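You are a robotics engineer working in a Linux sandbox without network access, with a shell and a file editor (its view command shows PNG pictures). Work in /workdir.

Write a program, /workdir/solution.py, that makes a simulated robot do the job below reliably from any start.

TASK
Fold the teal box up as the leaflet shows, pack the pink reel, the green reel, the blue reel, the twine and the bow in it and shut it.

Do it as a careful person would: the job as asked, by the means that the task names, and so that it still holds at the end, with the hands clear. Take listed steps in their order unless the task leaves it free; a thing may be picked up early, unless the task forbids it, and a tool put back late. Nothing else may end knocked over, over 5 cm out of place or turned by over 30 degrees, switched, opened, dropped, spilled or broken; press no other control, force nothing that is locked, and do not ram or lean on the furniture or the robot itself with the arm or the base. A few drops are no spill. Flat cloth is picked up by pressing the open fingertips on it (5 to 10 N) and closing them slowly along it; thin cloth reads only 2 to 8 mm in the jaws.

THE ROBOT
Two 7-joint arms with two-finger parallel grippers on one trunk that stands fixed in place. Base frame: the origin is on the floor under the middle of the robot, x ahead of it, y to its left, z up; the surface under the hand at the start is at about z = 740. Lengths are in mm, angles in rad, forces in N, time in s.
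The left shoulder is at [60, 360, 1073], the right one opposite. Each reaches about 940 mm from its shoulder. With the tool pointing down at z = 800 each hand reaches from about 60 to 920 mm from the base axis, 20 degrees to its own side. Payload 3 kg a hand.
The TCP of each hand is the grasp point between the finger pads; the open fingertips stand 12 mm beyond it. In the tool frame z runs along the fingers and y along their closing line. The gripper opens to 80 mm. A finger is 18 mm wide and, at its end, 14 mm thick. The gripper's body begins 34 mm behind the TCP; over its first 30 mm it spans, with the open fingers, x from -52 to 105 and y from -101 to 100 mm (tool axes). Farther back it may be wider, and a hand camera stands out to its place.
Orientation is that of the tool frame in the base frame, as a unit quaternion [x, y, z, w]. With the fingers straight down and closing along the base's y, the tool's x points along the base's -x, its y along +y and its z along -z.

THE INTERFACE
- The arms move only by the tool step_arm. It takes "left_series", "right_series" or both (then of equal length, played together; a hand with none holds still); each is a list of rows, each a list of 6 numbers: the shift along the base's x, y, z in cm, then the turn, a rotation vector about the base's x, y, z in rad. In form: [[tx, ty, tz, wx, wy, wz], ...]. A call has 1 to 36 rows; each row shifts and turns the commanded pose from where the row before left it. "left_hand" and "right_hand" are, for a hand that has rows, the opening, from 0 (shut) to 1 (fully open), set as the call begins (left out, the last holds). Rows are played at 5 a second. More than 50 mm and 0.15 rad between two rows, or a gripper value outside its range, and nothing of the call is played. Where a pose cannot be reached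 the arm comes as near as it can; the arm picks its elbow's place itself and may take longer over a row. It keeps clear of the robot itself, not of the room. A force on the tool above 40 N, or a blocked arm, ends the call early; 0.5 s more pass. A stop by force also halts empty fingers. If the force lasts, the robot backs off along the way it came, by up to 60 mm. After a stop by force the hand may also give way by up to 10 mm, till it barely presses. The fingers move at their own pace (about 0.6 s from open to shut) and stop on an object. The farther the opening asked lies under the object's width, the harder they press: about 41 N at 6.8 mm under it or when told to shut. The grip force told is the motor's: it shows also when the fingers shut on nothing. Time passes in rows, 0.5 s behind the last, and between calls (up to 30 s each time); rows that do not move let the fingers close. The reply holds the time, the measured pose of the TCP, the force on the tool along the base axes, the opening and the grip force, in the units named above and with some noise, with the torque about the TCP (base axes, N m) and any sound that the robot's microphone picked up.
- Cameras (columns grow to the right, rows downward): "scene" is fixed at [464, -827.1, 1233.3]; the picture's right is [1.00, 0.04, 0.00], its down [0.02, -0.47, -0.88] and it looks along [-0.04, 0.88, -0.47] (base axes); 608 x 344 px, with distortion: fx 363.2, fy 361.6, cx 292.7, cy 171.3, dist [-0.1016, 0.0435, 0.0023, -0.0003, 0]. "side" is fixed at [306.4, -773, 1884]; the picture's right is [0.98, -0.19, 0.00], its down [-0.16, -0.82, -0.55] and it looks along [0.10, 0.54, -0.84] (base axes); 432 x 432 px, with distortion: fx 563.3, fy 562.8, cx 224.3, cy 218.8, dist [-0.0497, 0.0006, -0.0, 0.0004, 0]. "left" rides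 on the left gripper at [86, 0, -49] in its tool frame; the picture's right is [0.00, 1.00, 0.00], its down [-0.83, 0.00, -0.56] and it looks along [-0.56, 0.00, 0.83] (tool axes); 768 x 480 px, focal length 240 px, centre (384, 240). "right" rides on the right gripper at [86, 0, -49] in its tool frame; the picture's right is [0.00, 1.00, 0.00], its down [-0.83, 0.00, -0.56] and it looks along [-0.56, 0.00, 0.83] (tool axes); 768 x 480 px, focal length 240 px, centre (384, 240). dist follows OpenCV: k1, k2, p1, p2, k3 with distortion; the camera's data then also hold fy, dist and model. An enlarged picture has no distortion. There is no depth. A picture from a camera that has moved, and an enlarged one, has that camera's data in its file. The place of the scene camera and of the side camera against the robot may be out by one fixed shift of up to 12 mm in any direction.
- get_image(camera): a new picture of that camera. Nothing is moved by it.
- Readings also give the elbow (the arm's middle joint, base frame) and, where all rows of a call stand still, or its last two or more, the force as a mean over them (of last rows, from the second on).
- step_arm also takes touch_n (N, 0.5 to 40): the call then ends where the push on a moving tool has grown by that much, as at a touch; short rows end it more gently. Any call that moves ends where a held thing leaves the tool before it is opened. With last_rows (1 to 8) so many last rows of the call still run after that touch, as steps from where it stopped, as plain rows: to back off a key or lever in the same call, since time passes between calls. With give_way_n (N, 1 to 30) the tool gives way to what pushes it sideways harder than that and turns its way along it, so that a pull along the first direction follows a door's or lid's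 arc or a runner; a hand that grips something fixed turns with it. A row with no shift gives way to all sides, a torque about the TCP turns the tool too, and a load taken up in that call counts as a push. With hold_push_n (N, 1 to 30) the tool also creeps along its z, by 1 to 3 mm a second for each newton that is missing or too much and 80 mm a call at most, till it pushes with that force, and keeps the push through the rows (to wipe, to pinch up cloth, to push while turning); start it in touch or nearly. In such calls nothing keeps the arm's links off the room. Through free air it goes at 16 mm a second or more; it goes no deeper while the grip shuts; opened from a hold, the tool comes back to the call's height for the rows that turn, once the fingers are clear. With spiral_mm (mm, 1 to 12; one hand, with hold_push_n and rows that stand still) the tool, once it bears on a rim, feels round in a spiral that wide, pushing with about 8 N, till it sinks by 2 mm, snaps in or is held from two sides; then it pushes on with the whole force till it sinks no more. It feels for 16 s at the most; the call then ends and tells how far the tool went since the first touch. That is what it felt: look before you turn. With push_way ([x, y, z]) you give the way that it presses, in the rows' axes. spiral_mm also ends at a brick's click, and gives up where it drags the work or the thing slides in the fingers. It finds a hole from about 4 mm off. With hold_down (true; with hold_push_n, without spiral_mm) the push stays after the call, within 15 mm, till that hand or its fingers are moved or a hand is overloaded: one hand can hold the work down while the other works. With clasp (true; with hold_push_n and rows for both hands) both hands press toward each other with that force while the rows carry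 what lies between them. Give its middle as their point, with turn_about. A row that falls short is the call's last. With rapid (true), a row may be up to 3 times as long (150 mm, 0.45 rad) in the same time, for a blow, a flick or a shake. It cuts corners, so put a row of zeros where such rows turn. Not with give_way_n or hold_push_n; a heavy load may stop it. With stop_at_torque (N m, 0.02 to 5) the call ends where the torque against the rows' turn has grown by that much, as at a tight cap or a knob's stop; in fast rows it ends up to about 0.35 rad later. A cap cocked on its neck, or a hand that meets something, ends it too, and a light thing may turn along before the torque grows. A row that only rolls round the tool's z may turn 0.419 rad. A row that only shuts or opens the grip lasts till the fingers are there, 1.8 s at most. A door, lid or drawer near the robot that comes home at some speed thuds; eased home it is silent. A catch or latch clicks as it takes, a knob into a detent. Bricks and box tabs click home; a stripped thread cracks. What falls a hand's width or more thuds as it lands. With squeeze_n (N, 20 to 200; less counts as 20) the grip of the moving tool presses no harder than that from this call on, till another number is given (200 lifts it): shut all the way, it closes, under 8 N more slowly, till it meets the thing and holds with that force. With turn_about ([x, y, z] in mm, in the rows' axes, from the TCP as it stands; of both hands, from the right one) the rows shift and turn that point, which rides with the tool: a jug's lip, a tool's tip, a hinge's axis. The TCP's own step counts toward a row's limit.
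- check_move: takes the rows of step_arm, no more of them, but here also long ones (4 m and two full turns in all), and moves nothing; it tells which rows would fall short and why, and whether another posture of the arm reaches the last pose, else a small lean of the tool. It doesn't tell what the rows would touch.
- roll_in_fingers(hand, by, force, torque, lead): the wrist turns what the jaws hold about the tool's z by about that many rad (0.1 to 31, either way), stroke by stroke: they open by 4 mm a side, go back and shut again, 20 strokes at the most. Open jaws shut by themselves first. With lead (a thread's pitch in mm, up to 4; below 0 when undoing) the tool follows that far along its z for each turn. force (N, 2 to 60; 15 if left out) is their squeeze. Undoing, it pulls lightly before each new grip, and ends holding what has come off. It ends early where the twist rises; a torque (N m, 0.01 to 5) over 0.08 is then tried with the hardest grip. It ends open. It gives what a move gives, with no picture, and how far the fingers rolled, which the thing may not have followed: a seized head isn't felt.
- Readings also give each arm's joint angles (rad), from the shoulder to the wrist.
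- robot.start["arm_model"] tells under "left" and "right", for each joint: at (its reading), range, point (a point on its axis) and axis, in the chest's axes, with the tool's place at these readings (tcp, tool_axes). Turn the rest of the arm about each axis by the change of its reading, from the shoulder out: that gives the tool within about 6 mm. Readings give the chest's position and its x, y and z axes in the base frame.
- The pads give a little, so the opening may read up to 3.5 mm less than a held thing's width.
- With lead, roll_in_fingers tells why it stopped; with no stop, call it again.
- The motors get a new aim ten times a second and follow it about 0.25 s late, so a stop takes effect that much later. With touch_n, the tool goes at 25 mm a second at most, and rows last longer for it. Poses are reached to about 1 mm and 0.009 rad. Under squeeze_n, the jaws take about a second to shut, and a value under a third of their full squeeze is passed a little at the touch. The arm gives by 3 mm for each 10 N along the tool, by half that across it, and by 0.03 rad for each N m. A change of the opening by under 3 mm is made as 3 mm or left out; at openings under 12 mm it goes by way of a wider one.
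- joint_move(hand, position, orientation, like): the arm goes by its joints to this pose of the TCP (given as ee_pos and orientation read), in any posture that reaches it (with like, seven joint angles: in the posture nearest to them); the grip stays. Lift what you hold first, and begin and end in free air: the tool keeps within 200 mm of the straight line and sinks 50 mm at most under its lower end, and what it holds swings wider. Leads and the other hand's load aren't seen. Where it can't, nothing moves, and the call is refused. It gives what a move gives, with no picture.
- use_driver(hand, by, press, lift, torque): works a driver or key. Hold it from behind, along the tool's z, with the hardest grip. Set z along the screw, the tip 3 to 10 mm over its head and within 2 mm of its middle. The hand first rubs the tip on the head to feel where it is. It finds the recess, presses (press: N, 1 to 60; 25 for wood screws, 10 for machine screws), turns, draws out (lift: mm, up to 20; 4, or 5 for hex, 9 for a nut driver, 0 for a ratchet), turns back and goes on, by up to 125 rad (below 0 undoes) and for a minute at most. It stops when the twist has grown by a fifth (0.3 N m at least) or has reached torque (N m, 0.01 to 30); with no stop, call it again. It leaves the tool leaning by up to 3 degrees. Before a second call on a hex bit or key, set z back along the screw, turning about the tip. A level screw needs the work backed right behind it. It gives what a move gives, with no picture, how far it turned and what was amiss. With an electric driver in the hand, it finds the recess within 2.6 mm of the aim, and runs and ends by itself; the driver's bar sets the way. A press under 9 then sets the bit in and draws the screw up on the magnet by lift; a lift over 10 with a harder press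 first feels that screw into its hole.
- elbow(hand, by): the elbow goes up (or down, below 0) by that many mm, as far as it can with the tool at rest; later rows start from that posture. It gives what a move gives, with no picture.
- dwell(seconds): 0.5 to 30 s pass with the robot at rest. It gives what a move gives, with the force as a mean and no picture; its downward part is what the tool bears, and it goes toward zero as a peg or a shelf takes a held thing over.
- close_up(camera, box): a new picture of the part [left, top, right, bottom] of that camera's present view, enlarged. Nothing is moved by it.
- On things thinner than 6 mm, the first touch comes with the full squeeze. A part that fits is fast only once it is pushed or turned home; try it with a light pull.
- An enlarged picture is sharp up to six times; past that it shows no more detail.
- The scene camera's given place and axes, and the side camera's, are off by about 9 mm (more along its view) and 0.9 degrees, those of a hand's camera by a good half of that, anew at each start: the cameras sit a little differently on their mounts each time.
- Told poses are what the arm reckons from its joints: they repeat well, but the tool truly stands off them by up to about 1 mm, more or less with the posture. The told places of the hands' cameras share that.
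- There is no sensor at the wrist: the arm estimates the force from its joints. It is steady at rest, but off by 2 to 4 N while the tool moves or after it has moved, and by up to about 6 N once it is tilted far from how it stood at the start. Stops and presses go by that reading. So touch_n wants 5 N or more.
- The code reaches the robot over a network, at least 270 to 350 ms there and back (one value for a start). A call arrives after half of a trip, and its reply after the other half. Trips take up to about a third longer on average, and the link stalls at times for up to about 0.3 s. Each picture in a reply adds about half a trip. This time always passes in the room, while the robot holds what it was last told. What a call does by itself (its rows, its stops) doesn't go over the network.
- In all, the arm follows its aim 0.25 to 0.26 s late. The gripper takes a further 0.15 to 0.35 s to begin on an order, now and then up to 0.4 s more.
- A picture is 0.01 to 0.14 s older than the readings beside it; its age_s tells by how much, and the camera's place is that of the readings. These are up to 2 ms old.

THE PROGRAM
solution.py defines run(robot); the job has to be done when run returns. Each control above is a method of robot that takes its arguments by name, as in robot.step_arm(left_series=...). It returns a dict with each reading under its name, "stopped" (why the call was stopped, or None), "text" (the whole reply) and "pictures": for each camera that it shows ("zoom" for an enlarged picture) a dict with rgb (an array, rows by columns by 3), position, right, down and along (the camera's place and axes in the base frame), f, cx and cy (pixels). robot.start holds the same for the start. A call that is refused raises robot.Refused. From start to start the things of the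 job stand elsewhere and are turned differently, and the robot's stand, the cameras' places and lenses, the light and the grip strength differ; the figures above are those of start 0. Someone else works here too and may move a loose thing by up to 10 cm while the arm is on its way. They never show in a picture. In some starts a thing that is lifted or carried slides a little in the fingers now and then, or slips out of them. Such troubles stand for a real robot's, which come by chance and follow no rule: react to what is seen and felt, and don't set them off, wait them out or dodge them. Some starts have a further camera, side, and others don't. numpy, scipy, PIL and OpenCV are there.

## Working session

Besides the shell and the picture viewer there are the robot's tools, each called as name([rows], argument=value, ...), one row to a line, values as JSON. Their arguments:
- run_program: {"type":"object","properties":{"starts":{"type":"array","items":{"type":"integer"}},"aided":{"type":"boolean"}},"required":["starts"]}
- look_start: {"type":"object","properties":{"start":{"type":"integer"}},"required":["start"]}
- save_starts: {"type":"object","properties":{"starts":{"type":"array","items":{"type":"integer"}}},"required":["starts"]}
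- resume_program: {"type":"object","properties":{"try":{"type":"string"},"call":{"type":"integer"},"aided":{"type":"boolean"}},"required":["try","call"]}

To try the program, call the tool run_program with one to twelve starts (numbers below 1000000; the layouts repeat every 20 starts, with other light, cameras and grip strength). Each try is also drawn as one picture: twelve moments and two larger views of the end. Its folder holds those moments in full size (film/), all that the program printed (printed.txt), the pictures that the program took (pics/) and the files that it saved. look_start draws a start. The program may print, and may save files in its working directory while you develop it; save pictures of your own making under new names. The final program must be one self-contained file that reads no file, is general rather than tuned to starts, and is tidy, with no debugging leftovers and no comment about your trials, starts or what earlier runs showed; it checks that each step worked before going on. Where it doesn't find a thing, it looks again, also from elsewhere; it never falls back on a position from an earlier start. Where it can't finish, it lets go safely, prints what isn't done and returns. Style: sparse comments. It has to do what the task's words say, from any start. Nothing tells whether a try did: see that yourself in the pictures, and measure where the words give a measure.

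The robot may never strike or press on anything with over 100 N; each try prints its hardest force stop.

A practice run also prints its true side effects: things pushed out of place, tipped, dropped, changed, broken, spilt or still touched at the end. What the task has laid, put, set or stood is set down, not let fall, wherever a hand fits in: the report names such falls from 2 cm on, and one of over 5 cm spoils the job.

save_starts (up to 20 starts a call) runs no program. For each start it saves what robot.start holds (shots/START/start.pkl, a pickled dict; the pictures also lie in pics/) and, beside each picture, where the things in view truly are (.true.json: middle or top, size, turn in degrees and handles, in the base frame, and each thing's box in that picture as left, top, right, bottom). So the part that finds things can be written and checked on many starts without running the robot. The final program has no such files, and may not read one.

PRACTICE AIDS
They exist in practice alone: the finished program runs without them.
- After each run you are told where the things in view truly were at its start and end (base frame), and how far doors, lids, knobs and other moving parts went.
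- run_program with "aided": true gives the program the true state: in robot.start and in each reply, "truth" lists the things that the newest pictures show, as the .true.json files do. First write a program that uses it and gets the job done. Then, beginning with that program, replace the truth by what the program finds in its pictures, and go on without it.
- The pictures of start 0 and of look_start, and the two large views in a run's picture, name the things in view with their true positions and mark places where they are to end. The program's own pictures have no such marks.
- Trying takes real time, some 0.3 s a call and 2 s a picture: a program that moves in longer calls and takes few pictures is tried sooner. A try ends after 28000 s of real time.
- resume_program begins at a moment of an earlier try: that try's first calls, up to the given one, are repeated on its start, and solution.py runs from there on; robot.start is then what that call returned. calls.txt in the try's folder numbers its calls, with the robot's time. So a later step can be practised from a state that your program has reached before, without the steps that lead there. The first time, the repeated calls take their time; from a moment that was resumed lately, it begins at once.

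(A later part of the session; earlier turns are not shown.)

```bash
cd /workdir && cat job.py steps.py
```

```text
HOVER, HIGH = 130.0, 350.0
TIP, FINGER, FINGER_HALF = 12.0, 13.0, 8.5


def other(hand):
    return R if hand == L else L


class Job(Rig):
    """The rig with what it has seen. Its work frame is the box's: x toward the robot, y from the front wall to the lid."""

    def __init__(self, robot):
        super().__init__(robot)
        self.mounts = {h: np.zeros(6) for h in (L, R)}
        self.white = {}
        self.box, self.room, self.holding = Box(), None, None
        self.things, self.packed = {}, {}

    def view(self, hand):
        self.last = self.robot.dwell(seconds=0.5)
        picture = self.robot.get_image(camera=hand)['pictures'][hand]
        if hand not in self.white:
            self.white[hand] = white_of(picture['rgb'])
        parts = [finger_spheres(*self.measured(h), self.width(h)) for h in (L, R)]
        parts.append(self.arms[other(hand)].spheres(self.joints(other(hand))))
        return View(picture, self.mounts[hand], self.white[hand], [np.concatenate(column) for column in zip(*parts)])

    def from_shoulder(self, hand, p):
        return (p - self.in_frame(vec(60, 360 * SIDE[hand], 0))) * (1, 1, 0)

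    def reach_left(self, hand, p):
        radius = np.linalg.norm(self.from_shoulder(hand, p))
        return min(radius - NEAREST, FARTHEST - radius)

    def within_reach(self, hand, p, radius=760):
        line = self.from_shoulder(hand, p)
        return p - line + unit(line) * np.clip(np.linalg.norm(line), 360, radius)

    def take(self, box):
        self.box = box
        box.pose[2] %= 360
        self.set_frame(*box.pose)

    def slack(self):
        """By how many degrees each crease may stand off its last known angle."""
        return {name: 4.0 if abs(angle) > 3 else 0.7 for name, angle in self.box.angles.items()}

    def look_over(self, ahead=370):
        """Both cameras' views of the whole work place, from high up."""
        self.set_frame(0, 0, 180)
        self.travel({h: [(vec(*self.pos(h)[:2], HIGH), None), (vec(-ahead, -200 * SIDE[h], HIGH), down(0))] for h in (L, R)},
                    {L: 80, R: 80})
        return [self.view(h) for h in (L, R)]

    def find_box(self):
        """Looks for the box all over the table; gives the views that show it."""
        for ahead in (370, 470, 570):
            views = self.look_over(ahead)
            guesses = [box for view in views for box in search_box(view, self.box.angles)]
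            fits = [fit_box(views, box, self.slack() if self.room else {}, reaches=(14, 10, 6, 4)) for box in guesses]
            best = max(fits, key=lambda fit: fit.good, default=None)
            if best and best.good > 0.6 * best.bad + 20:
                self.take(best.box)
                return views
        raise Trouble('the box was not found')

    def survey(self):
        """Looks at the flat blank from three sides with each camera, which tells how the cameras sit, and maps the table."""
        views = self.find_box()
        self.set_frame(0, 0, 180)
        middle = -(self.box.frames()['back'][0] @ vec(0, 70, 0))[:2] - self.box.pose[:2]
        self.travel({h: [(vec(-400, -430 * SIDE[h], HIGH), down(-90 * SIDE[h]))] for h in (L, R)})
        for hand in (L, R):
            s = SIDE[hand]
            self.swing_elbow(hand)
            home = self.aim_pos(hand), self.aim_rot(hand)
            for azimuth, shift, height in ((180, (-50, -30 * s), 310), (90, (20, -130 * s), 190)):
                x, y = middle + shift
                spot = self.within_reach(hand, vec(x, s * min(s * y, 170), height), 700)
                self.travel({hand: [(vec(*spot[:2], 310), down(-s * azimuth)), (spot, None)]})
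                views.append(self.view(hand))
            self.travel({hand: [(vec(*spot[:2], 310), None), home]})
        fit = fit_box(views, self.box, {}, list(self.mounts.values()), (14, 10, 6, 3, 3))
        if fit.good < 8 * fit.bad:
            raise Trouble('the views of the flat box do not agree')
        self.take(fit.box)
        self.room = Room(views, self.box)
        for view in views[::-1]:
            self.note_things(view)

    def sightings(self, view, name, floor):
        """The places on the table at which the view shows the thing, the likeliest first."""
        places = [p for p in find_thing(view, name, floor)
                  if self.room.read(self.room.to_edge, p[None]) > -10 and self.room.read(self.room.to_tall, p[None]) > -25]
        return sorted(places, key=lambda p: np.linalg.norm(p - self.things.get(name, p)))

    def note_things(self, view):
        for name in THINGS:
            for place in self.sightings(view, name, 6)[:1]:
                self.things[name] = place

    def look(self, hand, *guesses):
        """Takes the box's place and angles from one picture. Each guess holds angles that may have come about."""
        view = self.view(hand)
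        fits = [fit_box([view], Box(self.box.pose, {**self.box.angles, **guess}), {**self.slack(), **dict.fromkeys(guess, 10.0)},
                        reaches=reaches) for guess in guesses or [{}] for reaches in ((5, 3, 3), (14, 9, 5, 3))]
        best = max(fits, key=lambda fit: fit.score + 5 * (fit is fits[0]))
        if best.sound and np.linalg.norm(best.box.pose[:2] - self.box.pose[:2]) < 18:
            self.take(best.box)
        elif guesses or not self.holding:
            raise Trouble('the box is not where it was')
        return view

    def stand_by(self, hand, y):
        """Takes the idle hand to its own side, at least as far as y."""
        if (self.aim_pos(hand)[1] - y) * SIDE[hand] > 0:
            self.travel({hand: [(self.within_reach(hand, vec(0, y, 190)), down(-90 * SIDE[hand]))]})

    def come_down(self, hand, p, rot, grip, height=HOVER):
        """Looks at the box from over a place, then sinks to it."""
        self.hover(hand, p, rot, grip, height)
        self.look(hand)
        self.sink(hand, p, rot)

    def hold(self, hand, tcp, rot, bias=(0, 0), force=24, gap=80):
        """Presses the box to the table with the open fingertips until `release`."""
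        if self.holding == (hand, *tcp):
            return
        self.release()
        if self.pos(other(hand))[2] > 100:
            self.stand_by(other(hand), tcp[1] + 230 * SIDE[hand])
        self.come_down(hand, tcp + 7 * UP, rot, gap)
        self.press(hand, bias, force=force)
        self.holding = (hand, *tcp)

    def release(self):
        if self.holding:
            hand, self.holding = self.holding[0], None
            self.rise(hand)

    def slide(self, pose):
        """Drags the box over the table: by its front wall if that stands, else with the fingertips on its back wall."""
        def along(p, rot):
            count = int(max(np.linalg.norm(pose[:2] - self.box.pose[:2]) / 6, abs(pose[2] - self.box.pose[2]) / 1.5)) + 2
            poses = np.linspace(self.box.pose, pose, count)
            return [(self.in_frame(spot[0] + TABLE * UP), turn(UP, yaw - poses[0, 2]) @ rot)
                    for spot, yaw in zip(at_poses(poses, [p]), poses[:, 2])]

        self.release()
        if self.box.angles['front'] > 80:
            hand, spot, rot = L, vec(0, -78, 42), down(-180)
            self.stand_by(R, 330)
            self.come_down(L, spot, rot, 34)
            self.go(L, (spot, rot), grip=0, rest=6)
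            self.go(L, *along(spot + 0.5 * UP, rot), rest=2)
            self.go(L, (self.aim_pos(L), None), grip=34, rest=4)
        else:
            hand, spot, rot = R, vec(-28, 114, CARD + TIP), down(90)
            self.stand_by(L, -200)
            self.come_down(R, spot + 7 * UP, rot, 80)
            spot = self.touch(R, -UP, 14, step=1.0)
            if spot is None:
                raise Trouble('the box was not felt')
            way = along(spot, rot)
            self.go(R, *way[:1] * 7, *way, rest=2, hold_push_n=24, push_way=[0, 0, -1])
        self.rise(hand)
        self.find_box()

    def let_go(self):
        """Takes both hands up and out of whatever they touch."""
        self.holding = None
        for hand in (L, R) if self.pos(L)[2] > self.pos(R)[2] else (R, L):
            self.sync(hand)
            if self.pos(hand)[2] < 260:
                back = self.aim_pos(hand) - 25 * self.aim_rot(hand)[:, 2]
                self.go(hand, (back, None, 6), (vec(*back[:2], max(back[2] + 30, 190)), None), rest=2)
                self.sync(hand)


def station(hand, x, y, z, *attitude):
    return hand, vec(x, y, z), down(*attitude)


def tcp_for(rot, point, way):
    """The TCP that puts the foot of the shut fingers' back that faces `way` at `point`."""
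    side = np.sign(rot[:, 1] @ way)
    return point - rot @ vec(0, side * FINGER, TIP) + FINGER_HALF * abs(rot[2, 0]) * UP


def grip_edge(job, hand, rot, edge, out):
    """Sets the back of the shut fingers against a flat panel's edge, just over the table; gives the TCP there."""
    start = tcp_for(rot, edge + 7 * out, -out)
    job.sink(hand, start + 4 * UP, rot)
    floor = job.touch(hand, -UP, 13, step=0.4)
    if floor is None:
        raise Trouble('the table was not felt')
    start[2] = floor[2] + 1.5
    job.go(hand, (start + 1.5 * UP, rot, 1.5), (start - out, rot, 0.6))
    hit = job.touch(hand, -out, 14, step=0.5, force=5)
    if hit is None:
        raise Trouble("the card's edge was not felt")
    return vec(hit[0], hit[1], floor[2] + 0.3 - 0.7 * out @ job.outward(hand))


def fold_up(job, hand, rot, name, hinge, out, width, over, times):
    """Lifts a flat panel by its edge, then bends it on to `over` degrees with the fingertip."""
    def by_edge(a):
        return pivot + (width - 4 - 0.1 * a) * cosd(a) * out + width * sind(a) * UP

    def by_face(a):
        if a <= 90:
            reach, height = width * cosd(a) + CARD / 2 * sind(a) - 3, max(5.0, width * sind(a) - 11)
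        else:
            r = min((width - 12) / sind(a), width - 7)
            reach, height = r * cosd(a) - 1.5 * sind(a), r * sind(a) + CARD / 2 + 1.5 * cosd(a)
        return pivot + reach * out + height * UP

    pivot = tcp_for(rot, hinge, -out) + 0.8 * UP
    clear = pivot + (width + 7) * out
    job.hover(hand, clear, rot, 0, HOVER)
    job.look(hand)
    if job.box.angles[name] < 14:
        foot = grip_edge(job, hand, rot, hinge + width * out, out)
        pivot = foot - width * out
        job.go(hand, (foot + out, rot, 1), (by_edge(0), rot, 1.7), rest=2)
        job.go(hand, *[(by_edge(a), rot, 3) for a in range(5, 51, 5)], rest=2)
        job.go(hand, *[(by_edge(a) + (50 - a) / 3 * out, rot, 6) for a in (40, 30, 20)], (foot + 5 * out + 5 * UP, rot, 4))
    else:
        job.sink(hand, clear + 5 * UP, rot)
    there = [(by_face(a), rot, 6) for a in range(90, over - 4, 10)] + [(by_face(over), rot, 3)] * 2
    back = [(by_face(a), rot, 8) for a in range(over - 10, 65, -10)]
    job.go(hand, *[(by_face(a), rot, 4) for a in range(20, 90, 10)], *there)
    job.go(hand, *(back + there) * (times - 1), *back, (by_face(70) + 12 * out, rot, 6))
    job.rise(hand)


def nudge_side(job, s):
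    """Presses a side that has sagged upright again."""
    rot, start = down(-90, 12, -90), vec(130 * s, -60, 37 + TIP)
    job.come_down(L, start, rot, 0)
    job.go(L, (start - vec(30 * s, 0, 0), rot, 5), rest=2)
    job.go(L, (start, rot, 5))
    job.rise(L)


class Step:
    """One step of the job: where the hands stand for it, at which yaws of the box it can be done, and the doing."""

    name, stations, yaws = '', [], (160, 205)

    def do(self, job):
        """Gives whether the step is seen to be done."""
        raise NotImplementedError


class Side(Step):
    yaws = (160, 188)

    def __init__(self, s):
        self.s, self.name = s, 'the near side' if s > 0 else 'the far side'
        self.hand = L if s > 0 else R
        self.stations = [station(other(self.hand), -31 * s, 56 * s, 15, 90 * s, 3, 90 * s),
                         station(self.hand, 154 * s, -58 * s, 12, -90 * s)]

    def do(self, job):
        s, name = self.s, ('side', self.s)
        job.hold(*self.stations[0], bias=(1.5 * s, 0), gap=80 if s > 0 else 62)
        fold_up(job, self.hand, self.stations[1][2], name, vec(86.5 * s, -58 * s, 0), vec(s, 0, 0), 47, 166, 2)
        job.look(self.hand, {name: 86, ('front ear', s): -33, ('back ear', s): -33}, {name: 5}, {name: 30}, {name: 55})
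        return job.box.angles[name] > 76


class Ear(Step):
    def __init__(self, s, end):
        self.s, self.end = s, end
        self.crease = ('back ear' if end > 0 else 'front ear', s)
        self.name = 'the %s %s' % ('near' if s > 0 else 'far', self.crease[0])
        self.hand = R if end > 0 else L
        self.yaws = (160, 215 if s > 0 else 205)
        self.stations = [station(L, 0, -79, 64.5, -90, 10, -90) if end > 0 else station(R, 15, 150, 15, 0),
                         station(self.hand, 142 * s, 118 * end, 42, 90 * end, 12, 90 * end)]

    def do(self, job):
        s, end, hand, rot, over = self.s, self.end, self.hand, self.stations[1][2], 170

        def spot(a):
            height = 45 - 12 * min(a, 120) / 120
            hinge = vec(s * (86.5 + height * sind(1.5 if end > 0 else 8)), 78 * end, 0)
            along, face = vec(-s * sind(a), end * cosd(a), 0), vec(s * cosd(a), end * sind(a), 0)
            reach = CARD / 2 + FINGER * abs(cosd(a)) + FINGER_HALF * abs(sind(a))
            return hinge + 40 * along + reach * face + (30 + TIP) * UP

        job.hold(*self.stations[0])
        job.come_down(hand, spot(0) + vec(40 * s, 0, 0), rot, 0)
        back = [(spot(a), rot, 8) for a in range(over - 15, 80, -15)]
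        there = [(spot(over), rot, 4)] * 2
        job.go(hand, *[(spot(a), rot, 6) for a in range(0, over, 15)], *there)
        job.go(hand, *back, *back[::-1], *there, *back, (spot(70), rot, 8))
        job.rise(hand)
        job.look(hand, {self.crease: 94}, {self.crease: -30}, {self.crease: 10})
        return job.box.angles[self.crease] > 70


class Front(Step):
    """Raises the front wall, rolls the inner wall over the ears and presses its tabs home."""

    name, yaws, X = 'the front wall', (163, 205), -25
    stations = [station(R, 40, 92, 15, 0), station(L, X, -202, 12, 180), station(L, X, -240, 48, 180),
                *[station(L, 130 * s, -60, 49, -90, 12, -90) for s in (1, -1)]]

    def do(self, job):
        job.hold(*self.stations[0], bias=(0, -1), force=20)
        for _ in range(3):
            if self.edge(job)[1] < 17:
                self.lift(job)
        if self.edge(job)[1] < 17:
            raise Trouble('the front wall did not rise')
        for s in (1, -1):
            nudge_side(job, s)
        self.roll(job)
        locked = self.lock(job)
        job.rise(L)
        job.look(L, {'front': 90, 'top': 82, 'inner': 97}, {'front': 50, 'top': 50, 'inner': 40})
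        return locked

    def edge(self, job):
        """The distance of the inner wall's edge from the front crease, and the angle at which it stands."""
        rot, shift = job.box.frames()['inner']
        _, y, z = job.in_frame(rot @ vec(0, -181, 0) + shift) - (0, -81.5, CARD / 2)
        return np.hypot(y, z), np.degrees(np.arctan2(z, -y))

    def lift(self, job):
        out, rot = vec(0, -1, 0), down(180)
        job.hover(L, self.stations[1][1], rot, 0, HOVER)
        job.look(L)
        width, first = self.edge(job)
        edge = vec(self.X, -81.5 - width * cosd(first), 0)
        if first < 6:
            foot, first = grip_edge(job, L, rot, edge, out), 0
        else:
            job.sink(L, tcp_for(rot, edge + 9 * out, -out) + (width * sind(first) - 7) * UP, rot)
            foot = job.touch(L, -out, 18, step=0.6, force=5)
            foot = job.aim_pos(L) if foot is None else foot
        pivot = foot - width * vec(0, -cosd(first), sind(first))

        def by_edge(a):
            return pivot + (width - 3 - 0.07 * a) * cosd(a) * out + (width - 0.07 * a) * sind(a) * UP

        job.go(L, (foot + out, rot, 1), (by_edge(first), rot, 2.5), rest=2)
        job.go(L, *[(by_edge(a), rot, 4) for a in np.arange(first + 5, 71, 5)], rest=2)
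        job.go(L, *[(by_edge(a) + (70 - a) / 2 * out, rot, 8) for a in (60, 50, 40, 30, 20)])
        job.rise(L)
        job.look(L, *[{'front': a, 'top': min(a / 2, 7)} for a in (23, 16, 9, 2, 30)])

    def roll(self, job):
        rot = down(180)

        def at(y, z):
            return vec(self.X, y - 25 - FINGER, z + TIP), rot, 4

        def up(a):
            return -81.5 - 100.5 * cosd(a) - 1.5 * sind(a), 1.5 + 100.5 * sind(a) - 1.5 * cosd(a) - (12 - 7 * (a - 30) / 60)

        def over(a):
            r = 48 - 13 * a / 70
            return -82 + r * sind(a) - 1.5 * cosd(a), 48.5 + r * cosd(a) + 5 * sind(a)

        job.come_down(L, at(-188, up(15)[1])[0], rot, 50)
        way = [up(a) for a in range(15, 91, 5)] + [over(a) for a in range(10, 71, 10)] + [(-42, 61), (-38, 54), (-35, 46), (-33, 38)]
        job.go(L, *[at(*p) for p in way], rest=2)

    def lock(self, job):
        """Gives whether the tabs clicked home."""
        rot, heard = down(180), ''
        for gap, z in ((42, 32), (36, 24), (33, 18), (26, 14), (21, 9)):
            job.go(L, (vec(self.X, -84 + gap / 2, z + TIP), rot, 4), grip=gap, rest=1)
        p = vec(self.X, -76, 21)
        try:
            job.go(L, (p, rot, 4), grip=0, rest=5)
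            for _ in range(5):
                job.go(L, (p, down(180, 6, 90)), (p, down(180, 4, -90)), rest=3)
                heard += job.last['text']
                if job.width(L) < 11.5:
                    break
            for lean in (4, 8, -4, 8, -4, 9, -4, 10):
                if heard.count('click') < 2:
                    job.go(L, (vec(self.X, -78, 16), down(180, lean, 90), 2), rest=3)
                    heard += job.last['text']
        finally:
            job.go(L, (vec(self.X, -78, 22), rot, 3), grip=30, rest=3)
        return heard.count('click') >= 2


class Flap(Step):
    name, yaws = 'the flap', (160, 186)
    stations = [station(L, 15, 135, 15, 0), station(R, -52, 339, 12, 180, 15, 180)]

    def do(self, job):
        job.hold(*self.stations[0], bias=(0, 1.5))
        fold_up(job, R, self.stations[1][2], 'flap', vec(-52, 282.5, 0), vec(0, 1, 0), 38, 100, 1)
        job.look(R, {'flap': 52}, {'flap': 5})
        return job.box.angles['flap'] > 35


class Wing(Step):
    def __init__(self, s):
        self.s, self.name = s, 'the near wing' if s > 0 else 'the far wing'
        self.yaws = (165, 215) if s > 0 else (170, 200)
        self.stations = [station(L, 0, 146, 17, -90, 20, -90), station(R, 141 * s, 248, 12, 90)]

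    def do(self, job):
        s, name = self.s, ('wing', self.s)
        job.hold(*self.stations[0], gap=70)
        fold_up(job, R, down(90), name, vec(84 * s, 248, 0), vec(s, 0, 0), 36.4, 176, 2)
        job.look(R, {name: 95}, {name: 5}, {name: 30}, {name: 60})
        return job.box.angles[name] > 80


class BackWall(Step):
    """Creases the back wall by carrying the lid up by its flap."""

    name, yaws = 'the back wall', (165, 195)
    stations = [station(L, 0, -78, 65, -90, 25, -90), station(R, 0, 296, 28, 180, 20, 90),
                station(R, 0, 82, 220, 180, 39, -90), station(R, 0, 290, 110, 180, 30, 90)]

    def do(self, job):
        def at(a, depth, step=8):
            rot = down(180, np.interp(a, (0, 25, 85), (-20, -5, 39)), -90)
            reach = np.interp(a, (0, 20), (200.5, 198.5))
            return vec(0, 81.5 + reach * cosd(a), CARD / 2 + reach * sind(a)) - depth * rot[:, 2], rot, step

        job.release()
        job.stand_by(L, -150)
        _, pinch, rot = self.stations[1]
        job.come_down(R, pinch, rot, 36)
        try:
            job.go(R, (pinch + 4 * UP, rot, 1.5), grip=0, rest=4)
            if job.width(R) < 1:
                raise Trouble('the flap was not gripped')
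            job.box.angles['flap'] += 18
            job.hold(*self.stations[0], force=18)
            depth = (vec(0, 282.5, CARD / 2) - job.pos(R)) @ rot[:, 2]
            job.go(R, at(4, depth, 3), *[at(a, depth) for a in range(7, 86, 3)], rest=1)
            job.go(R, *[at(a, depth, 14) for a in range(81, 36, -4)], rest=1)
        finally:
            job.box.angles['flap'] = 52
            job.go(R, (job.aim_pos(R), None), grip=40, rest=4)
        job.go(R, (job.aim_pos(R) - 70 * job.aim_rot(R)[:, 2], None, 10), (vec(0, 170, 240), down(180)), rest=1)
        job.release()
        job.look(R, {'back': 32, 'lid': 5}, {'back': 17, 'lid': 17}, {'back': 2, 'lid': 2})
        return job.box.angles['back'] > 18
```

```bash
cd /workdir && cat pack.py main.py dev.py e.py lg.sh
```

```text
GRIP_HEIGHT, OPEN_WIDE, OPEN_INSIDE = 7.5 + TIP, 68, 51
SLOTS = np.array([(0, 2), (40, 32), (-40, 32), (40, -28), (-40, -28)], float)
AZIMUTHS = np.arange(-165, -14, 15.0)
TRAY_MIDDLE, TRAY_HALF = vec(0, 1.75), vec(85, 74.75)


def upright(hand, azimuth):
    """Fingers down, closing across that azimuth, with the camera on the hand's own side."""
    return down(azimuth if hand == L else azimuth + 180)


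def in_tray(points):
    """How far the points lie inside the tray's walls."""
    return (TRAY_HALF - abs(points[..., :2] - TRAY_MIDDLE)).min(-1)


def finger_room(spots, azimuth, gap, others):
    """How far the fingers round each spot stay from the other things and from the tray's walls."""
    def corners(back):
        return spots[:, None, :2] + np.array([(x, s * (gap / 2 + y), 0) for x in (-9, 0, 9) for s in (1, -1)
                                              for y in (0, back)]) @ down(azimuth).T[:, :2]

    walls = in_tray(corners(2 * FINGER)) * np.sign(in_tray(spots))[:, None]
    return np.min([walls.min(1)] + [np.linalg.norm(corners(FINGER) - p[:2], axis=2).min(1) - THING_WIDTH / 2 for p in others], 0)


def choose_slot(packed):
    """A free place on the tray's floor, and the azimuth at which the fingers fit in beside the thing."""
    spots = np.stack(np.meshgrid(np.arange(-56, 57, 2.0), np.arange(-44, 51, 2.0)), -1).reshape(-1, 2)
    apart = np.min([np.full(len(spots), 4.0)] + [np.linalg.norm(spots - p[:2], axis=1) - THING_WIDTH for p in packed], 0)
    spare = np.minimum([finger_room(spots, a, OPEN_INSIDE, packed) + 1 for a in AZIMUTHS], apart)
    off = (np.linalg.norm(spots[:, None] - SLOTS, axis=2) + 5 * np.arange(len(SLOTS))).min(1)
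    row, column = np.unravel_index((5 * spare - off - 0.01 * abs(AZIMUTHS[:, None] + 90)).argmax(), spare.shape)
    if spare[row, column] < -1:
        raise Trouble('there is no room left in the box')
    return vec(*spots[column], CARD + GRIP_HEIGHT), AZIMUTHS[row]


def hand_room(job, poses):
    """How far the hand stays from the tall things and the box at these poses."""
    corners = np.concatenate([p + HAND_CORNERS @ rot.T for p, rot in poses])
    body = np.array(HAND, float)
    centres = np.array([p + body[:, :3] @ rot.T for p, rot in poses])
    to_box = np.linalg.norm(centres[:, :, None] - outline_of(job.box), axis=3).min(2) - body[:, 3]
    return min(job.room.clearance(at_poses(job.box.pose[None], corners), 0)[0], to_box.min())


def route(job, hand, goal, rot, height):
    """Way points to over the goal that keep off the lid and the leaflet; `height` gives the TCP's for each place."""
    start, first = job.aim_pos(hand), job.aim_rot(hand)
    azimuths = [np.degrees(np.arctan2(-SIDE[hand] * r[1, 0], r[0, 0])) for r in (first, rot)]
    azimuths = (np.array(azimuths) + 90) % 360 - 90

    def through(via):
        corners = np.array([start, (start + goal) / 2 + via, goal])
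        marks = np.r_[0, np.linalg.norm(np.diff(corners[:, :2], axis=0), axis=1).cumsum() + (0.1, 0.2)]
        way = []
        for share in np.linspace(0, 1, int(marks[2] / 24) + 3)[1:]:
            p = vec(*[np.interp(share * marks[2], marks, column) for column in corners.T])
            way.append((vec(*p[:2], height(p)), down(-SIDE[hand] * np.interp(share, (0, 1), azimuths))))
        return min(hand_room(job, way), 20) - 0.03 * marks[2], way

    detours = [vec(x, y, 0) for x in (0, 70, 140, -70) for y in (0, -90)]
    return max(map(through, detours), key=lambda item: item[0])[1]


def look_inside(job, hand):
    """Notes which things lie on the tray's floor, and where."""
    job.travel({hand: [(vec(0, 12 * SIDE[hand], 160), upright(hand, -90))]}, {hand: 80})
    view = job.look(hand)
    job.packed = {}
    for name in THINGS:
        for place in job.sightings(view, name, CARD):
            if in_tray(job.in_frame(place)) > 14:
                job.packed[name], job.things[name] = job.in_frame(place), place


class Pack(Step):
    yaws = (165, 195)
    stations = [station(L, *SLOTS[k], CARD + GRIP_HEIGHT, a) for k, a in ((1, -135), (2, -45), (3, -45), (4, -135))]

    def __init__(self, thing):
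        self.thing, self.name = thing, 'packing the ' + thing

    def do(self, job):
        job.release()
        if self.thing not in job.things:
            self.search(job)
        if in_tray(job.in_frame(job.things[self.thing])) > 0:
            job.stand_by(R, 330)
            look_inside(job, L)
            if self.thing not in job.packed:
                del job.things[self.thing]
            return self.thing in job.packed
        slot, azimuth = choose_slot(job.packed.values())
        hand, rot = self.choose_grip(job, slot, azimuth)
        job.stand_by(other(hand), 330 if hand == L else -480)
        spot = self.approach(job, hand, rot)
        origin = self.pick_up(job, hand, spot, rot)
        try:
            self.carry(job, hand, slot, upright(hand, azimuth))
            job.look(hand)
            self.set_down(job, hand, slot, OPEN_INSIDE)
        except Trouble:
            if self.held(job, hand):
                self.carry(job, hand, job.in_frame(origin), rot)
                self.set_down(job, hand, job.in_frame(origin), OPEN_WIDE)
            del job.things[self.thing]
            raise
        del job.things[self.thing]
        look_inside(job, hand)
        return self.thing in job.packed

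    def search(self, job):
        job.stand_by(R, 330)
        look_inside(job, L)
        for x, y, azimuth in ((450, 150, 0), (650, 200, 90), (450, 200, -90), (400, 350, 180), (600, -100, 0), (400, -150, 90)):
            if self.thing in job.things:
                return
            job.travel({L: [(vec(*job.aim_pos(L)[:2], 280), None),
                            (job.in_frame(vec(x, y, TABLE + 280)), job.axes.T @ down(180 - abs(azimuth)))]})
            job.note_things(job.view(L))
        for view in job.look_over():
            job.note_things(view)
        if self.thing not in job.things:
            raise Trouble('it was not found')

    def choose_grip(self, job, slot, azimuth):
        spot = vec(*job.in_frame(job.things[self.thing])[:2], 6 + GRIP_HEIGHT)
        others = [job.in_frame(p) for name, p in job.things.items() if name != self.thing]
        options = []
        for hand in (L, R):
            reach = min(job.reach_left(hand, p) for p in (spot, slot))
            for a in AZIMUTHS:
                spare = min(hand_room(job, [(spot, upright(hand, a))]), finger_room(spot[None], a, OPEN_WIDE, others)[0], 18)
                options.append((spare + 4 * min(reach, 0) - 0.02 * abs(a - azimuth) + 3 * SIDE[hand], reach, hand, a))
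        _, reach, hand, a = max(options)
        if reach < -12:
            raise Trouble('it is out of reach')
        return hand, upright(hand, a)

    def approach(self, job, hand, rot):
        """Looks at the thing from above and from aslant; gives the middle of its underside."""
        spot = job.in_frame(job.things[self.thing])
        vantage = job.within_reach(hand, vec(*(spot - 50 * rot[:, 0])[:2], 120), 775)
        job.travel({hand: [(vec(*job.aim_pos(hand)[:2], max(job.aim_pos(hand)[2], 160)), None)]}, {hand: OPEN_WIDE})
        job.travel({hand: route(job, hand, vantage, rot, lambda p: 120 if p[1] < 0 else 190) + [(vantage, rot)]})
        views, expected = [job.view(hand)], job.things.pop(self.thing)
        job.note_things(views[0])
        if np.linalg.norm(job.things.get(self.thing, 0) - expected) > 25:
            raise Trouble('it was not where it had been seen')
        job.travel({hand: [(vec(*job.in_frame(job.things[self.thing])[:2], 70), rot, 20)]})
        views.append(job.view(hand))
        pairs = [(np.linalg.norm(a - b), floor, a) for floor in range(0, 30, 2)
                 for a in job.sightings(views[0], self.thing, floor)[:1] for b in job.sightings(views[1], self.thing, floor)[:1]]
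        apart, floor, place = min(pairs, key=lambda pair: pair[0], default=(np.inf, 0, 0))
        if apart > 7:
            del job.things[self.thing]
            job.note_things(views[1])
            raise Trouble('it was not where it had been seen')
        return vec(*job.in_frame(place)[:2], floor)

    def pick_up(self, job, hand, spot, rot):
        """Feels for what the thing stands on and grips it; gives the TCP's place in the base frame."""
        job.travel({hand: [(spot + 48 * UP, rot, 10)]})
        if job.touch(hand, -UP, 48 - TIP - 9, step=3) is not None:
            del job.things[self.thing]
            raise Trouble('the fingers came down on something')
        floor = job.touch(hand, -UP, 20, step=0.7)
        grip = spot + (GRIP_HEIGHT if floor is None else floor[2] - spot[2] + GRIP_HEIGHT - TIP) * UP
        job.go(hand, (grip, rot, 4), rest=1)
        job.go(hand, (grip, rot), grip=0, rest=8, squeeze_n=20)
        if not self.held(job, hand):
            job.go(hand, (grip, rot), grip=OPEN_WIDE, rest=4)
            del job.things[self.thing]
            raise Trouble('it was not gripped')
        return job.origin + job.axes @ grip

    def held(self, job, hand):
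        return 33 < job.width(hand) < 47.5

    def carry(self, job, hand, goal, rot):
        def height(p):
            return GRIP_HEIGHT + np.interp(-in_tray(p), (55, 85), (60, 38))

        start = job.aim_pos(hand)
        way = [(vec(*start[:2], height(start)), None, 8)] + route(job, hand, goal, rot, height)
        if job.go(hand, *way, rest=2) or not self.held(job, hand):
            raise Trouble('it slipped out of the fingers')

    def set_down(self, job, hand, goal, gap):
        job.travel({hand: [(vec(*goal[:2], job.aim_pos(hand)[2]), None, 5)]})
        if job.touch(hand, -UP, job.aim_pos(hand)[2] - goal[2] - 12, step=4) is not None:
            raise Trouble('something is in the way')
        job.touch(hand, -UP, 17, step=0.7)
        job.go(hand, (job.aim_pos(hand), None), grip=gap, rest=5)
        job.go(hand, (job.aim_pos(hand) + 50 * UP, None, 6))
        job.rise(hand)


def on_lid(wall, lid, s, off):
    """The point `s` from the lid's crease and `off` outside the lid, for these angles of back wall and lid."""
    e = wall + lid
    return vec(0, 81.5 + 47.4 * cosd(wall) + s * cosd(e) + off * sind(e), 1.5 + 47.4 * sind(wall) + s * sind(e) - off * cosd(e))


class Shut(Step):
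    """The right hand swings the lid over, with its rear finger backing the wall; the left one tucks the flap in."""

    name, yaws = 'shutting the lid', (165, 195)
    stations = [station(L, 0, -78, 68, -90, 35, -90), station(R, 0, 345, 80, 180, 30, 90), station(R, 0, 50, 45, 180, 30, 90)]

    def push(self, e, off=0.0, step=6):
        """The right hand's way point with its front finger on the lid, which stands at `e` degrees."""
        rot = self.stations[1][2]
        lid = np.interp(e, (36, 100, 110, 180), (6, 12, 20, 90))
        if e < 150:
            s, edge = np.interp(e, (36, 102, 111, 117, 150), (130, 145, 145, 84, 85)), 40 + FINGER
        else:
            s, edge = np.interp(e, (150, 158, 161, 180), (72, 72, 71.5, 67.5)), 40
        return on_lid(e - lid, lid, s, CARD / 2 + off) - rot @ vec(0, -edge, TIP), rot, step

    def tuck(self, e, way, r=32.0, off=0.0, step=2.5):
        """The left hand's way point on the flap, which points in the direction `way`."""
        rot = down(-90, 20, -90)
        along, face = vec(0, cosd(way), sind(way)), vec(0, sind(way), -cosd(way))
        return on_lid(90, e - 90, 152, 0) + r * along + (CARD / 2 + off) * face - rot @ vec(-7.5, 0, TIP - 1), rot, step

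    def do(self, job):
        first, rot, _ = self.push(24)
        job.hold(*self.stations[0], force=18)
        job.come_down(R, first + (0, 45, 0), rot, 80, 200)
        job.go(R, *[self.push(e) for e in range(24, 134, 3)], rest=1)
        job.holding = None
        job.go(L, (job.aim_pos(L) + 20 * UP, None, 8), (vec(0, -140, 95), self.tuck(0, 0)[1]), grip=30, rest=2)
        job.sync(L)
        job.go(R, *[self.push(e, -1, 4) for e in range(135, 160, 2)], rest=1)
        job.go(L, self.tuck(161, 212, off=16, step=10))
        job.go(L, *[self.tuck(161, way, off=(206 - way) / 15) for way in range(206, 265, 4)], rest=1)
        end, lean, _ = self.tuck(167.5, 263, 25, -4)
        job.move({L: [(end, lean, np.linalg.norm(end - job.aim_pos(L)) / 6.9)],
                  R: [self.push(e, -1, 9) for e in np.linspace(159, 167.5, 8)[1:]]}, rest=2)
        job.go(L, (job.aim_pos(L) + (0, -20, 2), None, 3), (vec(0, -130, 95), None))
        job.go(R, *[self.push(e, -3, 2) for e in range(168, 181, 2)], rest=2)
        job.go(R, (job.aim_pos(R) + (0, 4, 0), None, 2), (job.aim_pos(R) + (0, 6, 25), None, 3), rest=4)
        job.rise(R, 190)
        shut = {'back': 88, 'lid': 94, 'flap': 86, ('wing', 1): 91, ('wing', -1): 91}
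        job.travel({L: [(vec(0, -110, 130), down(-90))]}, {L: 80})
        job.look(L, shut, *[{'back': back, 'lid': lid, 'flap': 55} for back, lid in ((85, 75), (70, 60), (50, 50), (45, 30))])
        return job.box.angles['back'] + job.box.angles['lid'] > 175


def steps():
    return [Side(1), Side(-1), Ear(1, -1), Ear(-1, -1), Front(), Ear(-1, 1), Ear(1, 1), Flap(), Wing(-1), Wing(1), BackWall(),
            *[Pack(name) for name in THINGS], Shut()]


def make_room(job, todo):
    """Slides the box to where the next step can be done, unless it lies there."""
    for _ in range(3):
        step, pose = todo[0], job.box.pose
        if step.yaws[0] - 2 <= pose[2] <= step.yaws[1] + 2 and margin(job.room, pose[None], step.stations)[0] > 0:
            return
        place = choose_place(job.room, job.box, [(step.stations, step.yaws) for step in todo])
        if place is None:
            break
        job.slide(place)
    raise Trouble('there is no room')


def attempt(job, todo):
    """Does the first of the steps, with a fresh look after each mishap."""
    reason = 'it did not stay'
    for _ in range(4):
        try:
            make_room(job, todo)
            if todo[0].do(job):
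                return
        except Trouble as trouble:
            reason = trouble
            job.let_go()
            job.find_box()
    raise Trouble(reason)


# ---- development helpers
import traceback, pickle
SHORT={'right side':('side',1),'left side':('side',-1),'right front ear':('front ear',1),'left front ear':('front ear',-1),'right back ear':('back ear',1),'left back ear':('back ear',-1),'front wall':'front','wall top':'top','inner wall':'inner','back wall':'back','lid':'lid','right lid wing':('wing',1),'left lid wing':('wing',-1),'lid flap':'flap'}
def sn(k): return k if isinstance(k,str) else ''.join(w[0] for w in k[0].split())+('+' if k[1]>0 else '-')
LOG=open('log.txt','w')
def log(*a): print(*a,file=LOG,flush=True)
def f1(v): return str(np.round(v,1).tolist()).replace(' ','')
class Dev(Job):
    n=0; T=None; calls=0
    def __init__(s,robot):
        super().__init__(robot)
        class P:
            Refused=robot.Refused; start=robot.start
            def __getattr__(_,k): return getattr(robot,k)
            def get_image(_,camera):
                s.shot=robot.get_image(camera=camera); return s.shot
        s.robot=P()
    def view(s,hand):
        v=super().view(hand); picture=s.shot['pictures'][hand]; s.T=s.shot.get('truth')
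        parts = [finger_spheres(*s.measured(h), s.width(h)) for h in (L, R)]+[s.arms[other(hand)].spheres(s.joints(other(hand)))]
        sph=[np.concatenate(column) for column in zip(*parts)]
        pickle.dump((hand,{k:v for k,v in picture.items() if k!='rgb'},cv2.imencode('.png',picture['rgb'])[1],sph,s.T,s.box.pose.copy(),dict(s.box.angles),s.mounts[hand].copy(),s.white.get(hand)),open(f'v{s.n:03d}.pkl','wb')); s.n+=1
        return v
    def find_box(s):
        old=s.box.pose.copy(); r=super().find_box(); s.note(f"  find v{s.n-1} moved{f1(s.box.pose-old)}"); return r
    def note(s,o):
        for t in s.T or []:
            if t['name']=='teal box': o+=' err'+f1([*(s.axes.T@(s.origin-t['centre']))[:2],(s.box.pose[2]-t['yaw']+180)%360-180])
        for t in s.T or []:
            k=SHORT.get(t['name'][9:])
            if k and 'now' in t and max(abs(t['now']),abs(s.box.angles[k]))>1.5: o+=f" {sn(k)}={t['now']:.0f}/{s.box.angles[k]:.0f}"
        log(o)
    def look(s,hand,*g):
        old=s.box.pose.copy()
        try: return super().look(hand,*g)
        finally: s.note(f"  look v{s.n-1} {hand[0]} moved{f1(s.box.pose-old)}")
    def move(s,ways,grip=None,rest=0,**o):
        why='EXC'
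        try:
            why=super().move(ways,grip,rest,**o); return why
        finally:
            if why=='EXC': pickle.dump((ways,s.aim,s.origin,s.axes,{h:s.joints(h) for h in (L,R)},s.robot.start['arm_model'],s.robot.start['chest position']),open(f"exc_{s.last['time']:.0f}.pkl",'wb'))
            ex=[l[:100] for l in s.last['text'].split('\n') if not l.startswith(('stops so far','time','left_','right_','chest','left joints','right joints','stopped'))]
            m=f"    t{s.last['time']:.0f} {traceback.extract_stack()[-3].name}"
            for h in (L,R):
                if h in ways or s.pos(h)[2]<100: m+=f" {h[0].upper() if h in ways else h[0]}{f1(s.pos(h))} e{f1(s.pos(h)-s.aim_pos(h))} F{f1(s.force(h))} g{s.width(h):.0f}"
            log(m,('touch' if why and 'as much as was asked' in why else (s.last['stopped'] or why or '')[:150]),*ex)
    chunk=0
    def peek(s,cam='scene'):
        T=s.robot.get_image(camera=cam).get('truth') or []
        b=[t for t in T if t['name']=='teal box']
        log('    t%.0f peek'%s.last['time'],*[f"{t['name'][9:].replace(' ','')}={t['now']:.0f}" for t in T if t['name'][9:] in s.show and 'now' in t],*[f"box{f1(s.in_frame(np.array(t['centre'])))} tilt{t.get('tilt')}" for t in b])
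    show=('back wall','lid','lid flap')
    def go(s,hand,*way,grip=None,**o):
        if not s.chunk or len(way)<4: return super().go(hand,*way,grip=grip,**o)
        for i in range(0,len(way),s.chunk):
            why=super().go(hand,*way[i:i+s.chunk],grip=grip,**o); s.peek()
        return why
    def slide(s,pose):
        log(' SLIDE',f1(s.box.pose),f1(pose)); super().slide(pose); log(' SLID',f1(s.box.pose))
    def let_go(s):
        import sys
        e=sys.exc_info(); m=f"! t{s.last['time']:.0f} {e[1]} @"+'/'.join(f.name for f in traceback.extract_tb(e[2])[1:4]); log(m); print(m); super().let_go()
    def save(s,tag):
        pickle.dump((s.box.pose,s.box.angles,s.mounts,s.white,s.room.__dict__,s.holding,s.aim,s.things,s.packed),open(f'state_{tag}.pkl','wb'))
    def load(s,path):
        pose,ang,s.mounts,s.white,d,s.holding,s.aim,*more=pickle.load(open(path,'rb')); s.things,s.packed=more or ({},{}); s.room=Room.__new__(Room); s.room.__dict__=d; s.take(Box(pose,ang))
def work(g,todo,n0=0):
    for k in range(len(todo)):
        g.save(n0+k); log('STEP',n0+k,todo[k].name,'t%.0f'%g.last['time'],f1(g.box.pose)); attempt(g,todo[k:])
def run(robot):
    g=Dev(robot)
    try: main(g); print('DONE t%.0f'%g.last['time'])
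    except Trouble as e: print('TROUBLE',e,'t%.0f'%g.last['time'],traceback.format_exc().split('\n')[-8:-3:2])
def main(g):
    g.load('/workdir/runs/064_start44/state_10.pkl'); g.chunk=7
    log(BackWall().do(g)); g.save('b'); g.chunk=4
    log(Shut().do(g))
#!/bin/bash
# lg.sh RUN : summary ; lg.sh RUN t0 t1 : detail
f=$(ls -d runs/$1*)/log.txt
if [ -z "$2" ]; then grep -v "^    t" $f | grep -v "^  look" | cut -c1-${W:-110}; else awk -v a=$2 -v b=$3 '/^    t/{t=substr($1,2)+0} t>=a&&t<=b' $f | cut -c3-${W:-190}; fi
```

```bash
cd /workdir && grep -n "" runs/065*/log.txt | sed -n '38,110p' | cut -c1-200
```

```text
38:    t1070 peek lidflap=83 lid=2 box[-0.0,-0.9,1.0] tilt0
39:    t1073 go l[-0.5,-78.8,65.3] e[-1.1,0.8,-0.5] F[-1.5,1.6,17.5] g80 R[-0.1,265.0,107.5] e[-0.1,-0.1,0.5] F[-1.7,1.1,1.1] g80 
40:    t1073 peek lidflap=61 lid=3 box[-0.0,-0.9,2.0] tilt0
41:    t1076 go l[-0.5,-78.8,65.3] e[-1.1,0.8,-0.5] F[-1.5,1.5,17.4] g80 R[-0.3,238.6,133.4] e[-0.3,-0.5,0.0] F[-1.7,1.3,0.2] g80 
42:    t1076 peek lidflap=51 lid=4 box[-0.0,-0.9,2.0] tilt0
43:    t1080 go l[-0.5,-79.1,65.3] e[-1.1,0.4,-0.5] F[-0.9,0.4,17.8] g80 R[-0.4,207.7,154.2] e[-0.4,-0.1,-0.0] F[-1.9,0.4,-0.2] g80 
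44:    t1080 peek lidflap=51 lid=5 box[-0.0,-0.9,2.0] tilt0
45:    t1083 go l[-0.5,-79.2,65.3] e[-1.1,0.3,-0.5] F[-1.1,0.3,17.7] g80 R[0.2,172.4,168.1] e[0.2,-0.1,-0.3] F[-2.0,1.0,0.7] g80 
46:    t1083 peek lid=7 lidflap=51 box[-0.0,-0.9,3.0] tilt1
47:    t1086 go l[-0.4,-79.2,65.3] e[-1.0,0.3,-0.5] F[-0.8,0.1,17.9] g80 R[0.4,134.1,174.8] e[0.4,-0.2,-0.3] F[-2.2,1.1,-0.1] g80 
48:    t1086 peek lid=8 lidflap=51 box[-0.0,-0.9,3.0] tilt1
49:    t1089 go l[-0.4,-79.4,65.3] e[-1.0,0.1,-0.5] F[-0.6,0.3,18.2] g80 R[0.0,97.7,173.9] e[0.0,-0.4,0.7] F[-2.8,2.0,-0.3] g80 
50:    t1089 peek lid=12 lidflap=51 box[-0.0,-0.9,4.0] tilt2
51:    t1093 go l[-0.3,-78.8,65.2] e[-0.9,0.7,-0.6] F[-0.9,3.0,17.3] g80 R[-0.4,96.5,109.6] e[-0.4,-0.1,1.3] F[-2.8,1.7,2.7] g80 
52:    t1093 peek lid=26 backwall=91 box[-0.0,-0.9,1.0] tilt0
53:    t1096 go l[-0.3,-79.0,65.2] e[-1.0,0.5,-0.6] F[-0.8,2.4,17.5] g80 R[-0.6,81.6,100.4] e[-0.6,0.1,1.1] F[-4.3,1.8,1.3] g80 
54:    t1096 peek lid=38 backwall=91 box[-0.0,-0.9,2.0] tilt0
55:    t1097 go l[-0.3,-78.8,65.2] e[-0.9,0.7,-0.6] F[-0.7,2.8,17.6] g80 R[-0.6,78.1,97.0] e[-0.6,0.1,0.4] F[-1.8,1.7,1.9] g80 
56:    t1097 peek lid=41 backwall=91 box[-0.0,-0.9,2.0] tilt0
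57:    t1100 go L[0.5,-140.4,87.4] e[0.5,-0.4,-7.6] F[-0.6,-0.1,0.5] g30 r[-1.0,77.9,97.1] e[-1.0,-0.1,0.5] F[-2.3,0.7,2.2] g80 
58:    t1102 go l[0.5,-140.2,87.3] e[-0.1,0.2,-0.1] F[-0.6,-0.2,0.3] g30 R[-1.2,68.5,87.4] e[-1.2,0.6,0.9] F[-3.3,0.6,2.5] g80 
59:    t1102 peek lid=47 backwall=91 box[0.3,-7.0,1.0] tilt0
60:    t1104 go l[0.5,-140.2,87.3] e[-0.1,0.2,-0.1] F[-0.6,-0.2,0.4] g30 R[-0.6,60.6,78.0] e[-0.6,-0.2,1.0] F[-2.8,0.2,3.2] g80 
61:    t1104 peek backwall=91 lid=55 lidflap=51 box[1.1,-9.1,1.0] tilt0
62:    t1107 go l[0.5,-140.2,87.3] e[-0.1,0.2,-0.1] F[-0.6,-0.2,0.4] g30 R[-0.8,56.2,68.5] e[-0.8,0.1,0.6] F[-1.4,0.2,4.0] g80 
63:    t1107 peek backwall=91 lid=63 lidflap=51 box[0.9,-11.1,1.0] tilt0
64:    t1108 go l[0.6,-140.2,87.3] e[0.0,0.2,-0.1] F[-0.7,-0.2,0.4] g30 R[-1.1,55.5,66.0] e[-1.1,0.3,0.5] F[-0.6,0.5,3.7] g80 
65:    t1108 peek backwall=91 lidflap=51 lid=65 box[-0.1,-11.0,1.0] tilt0
66:    t1110 go L[-0.9,-110.5,103.7] e[-0.9,-1.0,-0.3] F[-1.3,-4.9,0.9] g30 r[-1.2,56.5,68.1] e[-1.2,1.3,2.6] F[-0.3,4.6,8.7] g80 
67:    t1114 go L[-1.1,-99.0,86.4] e[-1.1,-0.3,-0.6] F[-1.4,-2.0,0.5] g30 r[-1.3,55.7,67.1] e[-1.3,0.5,1.6] F[-1.7,2.1,4.8] g80 
68:    t1114 peek lidflap=86 backwall=91 lid=63 box[0.9,-11.1,1.0] tilt0
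69:    t1117 go L[-1.2,-91.4,79.8] e[-1.2,0.1,-0.3] F[-0.3,-0.1,-0.4] g30 r[-0.8,55.8,66.3] e[-0.8,0.5,0.8] F[-1.2,2.0,3.7] g80 
70:    t1117 peek lidflap=98 backwall=90 lid=65 box[1.0,-10.1,1.0] tilt0
71:    t1120 go L[-0.4,-83.2,75.1] e[-0.4,-0.5,-0.5] F[-1.0,-1.6,0.1] g30 r[-0.6,55.6,66.2] e[-0.6,0.3,0.7] F[-0.6,1.8,3.4] g80 
72:    t1120 peek lidflap=108 backwall=90 lid=66 box[1.2,-8.1,1.0] tilt0
73:    t1122 go L[-0.8,-75.2,74.0] e[-0.8,0.1,-0.2] F[-0.4,-0.2,0.1] g30 r[-0.7,55.7,66.3] e[-0.7,0.4,0.8] F[-1.3,2.0,3.8] g80 
74:    t1122 peek lidflap=117 backwall=89 lid=67 box[1.3,-7.1,1.0] tilt0
75:    t1126 main L[-1.1,-77.9,64.8] e[-1.1,0.4,0.3] F[-1.0,0.2,1.2] g30 R[-1.1,54.3,56.2] e[-1.1,0.5,1.2] F[-2.6,2.1,4.5] g80 
76:    t1128 go L[-0.5,-129.3,94.9] e[-0.5,0.7,-0.1] F[-0.7,1.2,0.7] g30 r[-1.1,53.7,55.3] e[-1.1,-0.1,0.3] F[-2.4,0.3,1.2] g80 
77:    t1131 go l[-0.5,-129.7,94.9] e[-0.5,0.3,-0.1] F[-1.8,-0.2,0.9] g30 R[-0.6,53.9,45.5] e[-0.6,0.3,0.5] F[-1.8,-0.1,2.7] g80 
78:    t1131 peek backwall=87 lid=89 lidflap=90 box[0.5,-5.0,1.0] tilt0
79:    t1134 go l[-0.5,-129.7,94.9] e[-0.5,0.3,-0.1] F[-1.9,-0.4,0.9] g30 R[-0.7,54.3,39.1] e[-0.7,-0.4,1.3] F[-1.7,0.1,4.1] g80 
80:    t1134 peek backwall=88 lid=94 lidflap=86 box[0.8,-3.0,1.0] tilt0
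81:    t1138 go l[-0.6,-129.7,94.8] e[-0.6,0.3,-0.2] F[-1.8,-0.3,0.9] g30 R[-0.3,60.4,63.4] e[-0.3,-0.3,0.6] F[-2.8,0.6,0.6] g80 
82:    t1141 go l[-0.5,-129.5,94.8] e[-0.5,0.5,-0.2] F[0.1,-0.2,0.0] g30 R[-0.3,60.8,190.4] e[-0.3,0.1,0.4] F[-2.5,-0.6,0.0] g80 
83:    t1143 do L[-0.8,-109.5,130.1] e[-0.8,0.5,0.1] F[-1.5,0.7,1.0] g80 
84:  look v5 l moved[0.4,1.2,-0.2] err[-0.5,-0.2,-0.0] top=83/81 front=89/90 inner=96/97 flap=86/86 fe-=90/92 fe+=90/90 lid=94/94 back=87/88 w-=94/91
85:True
```

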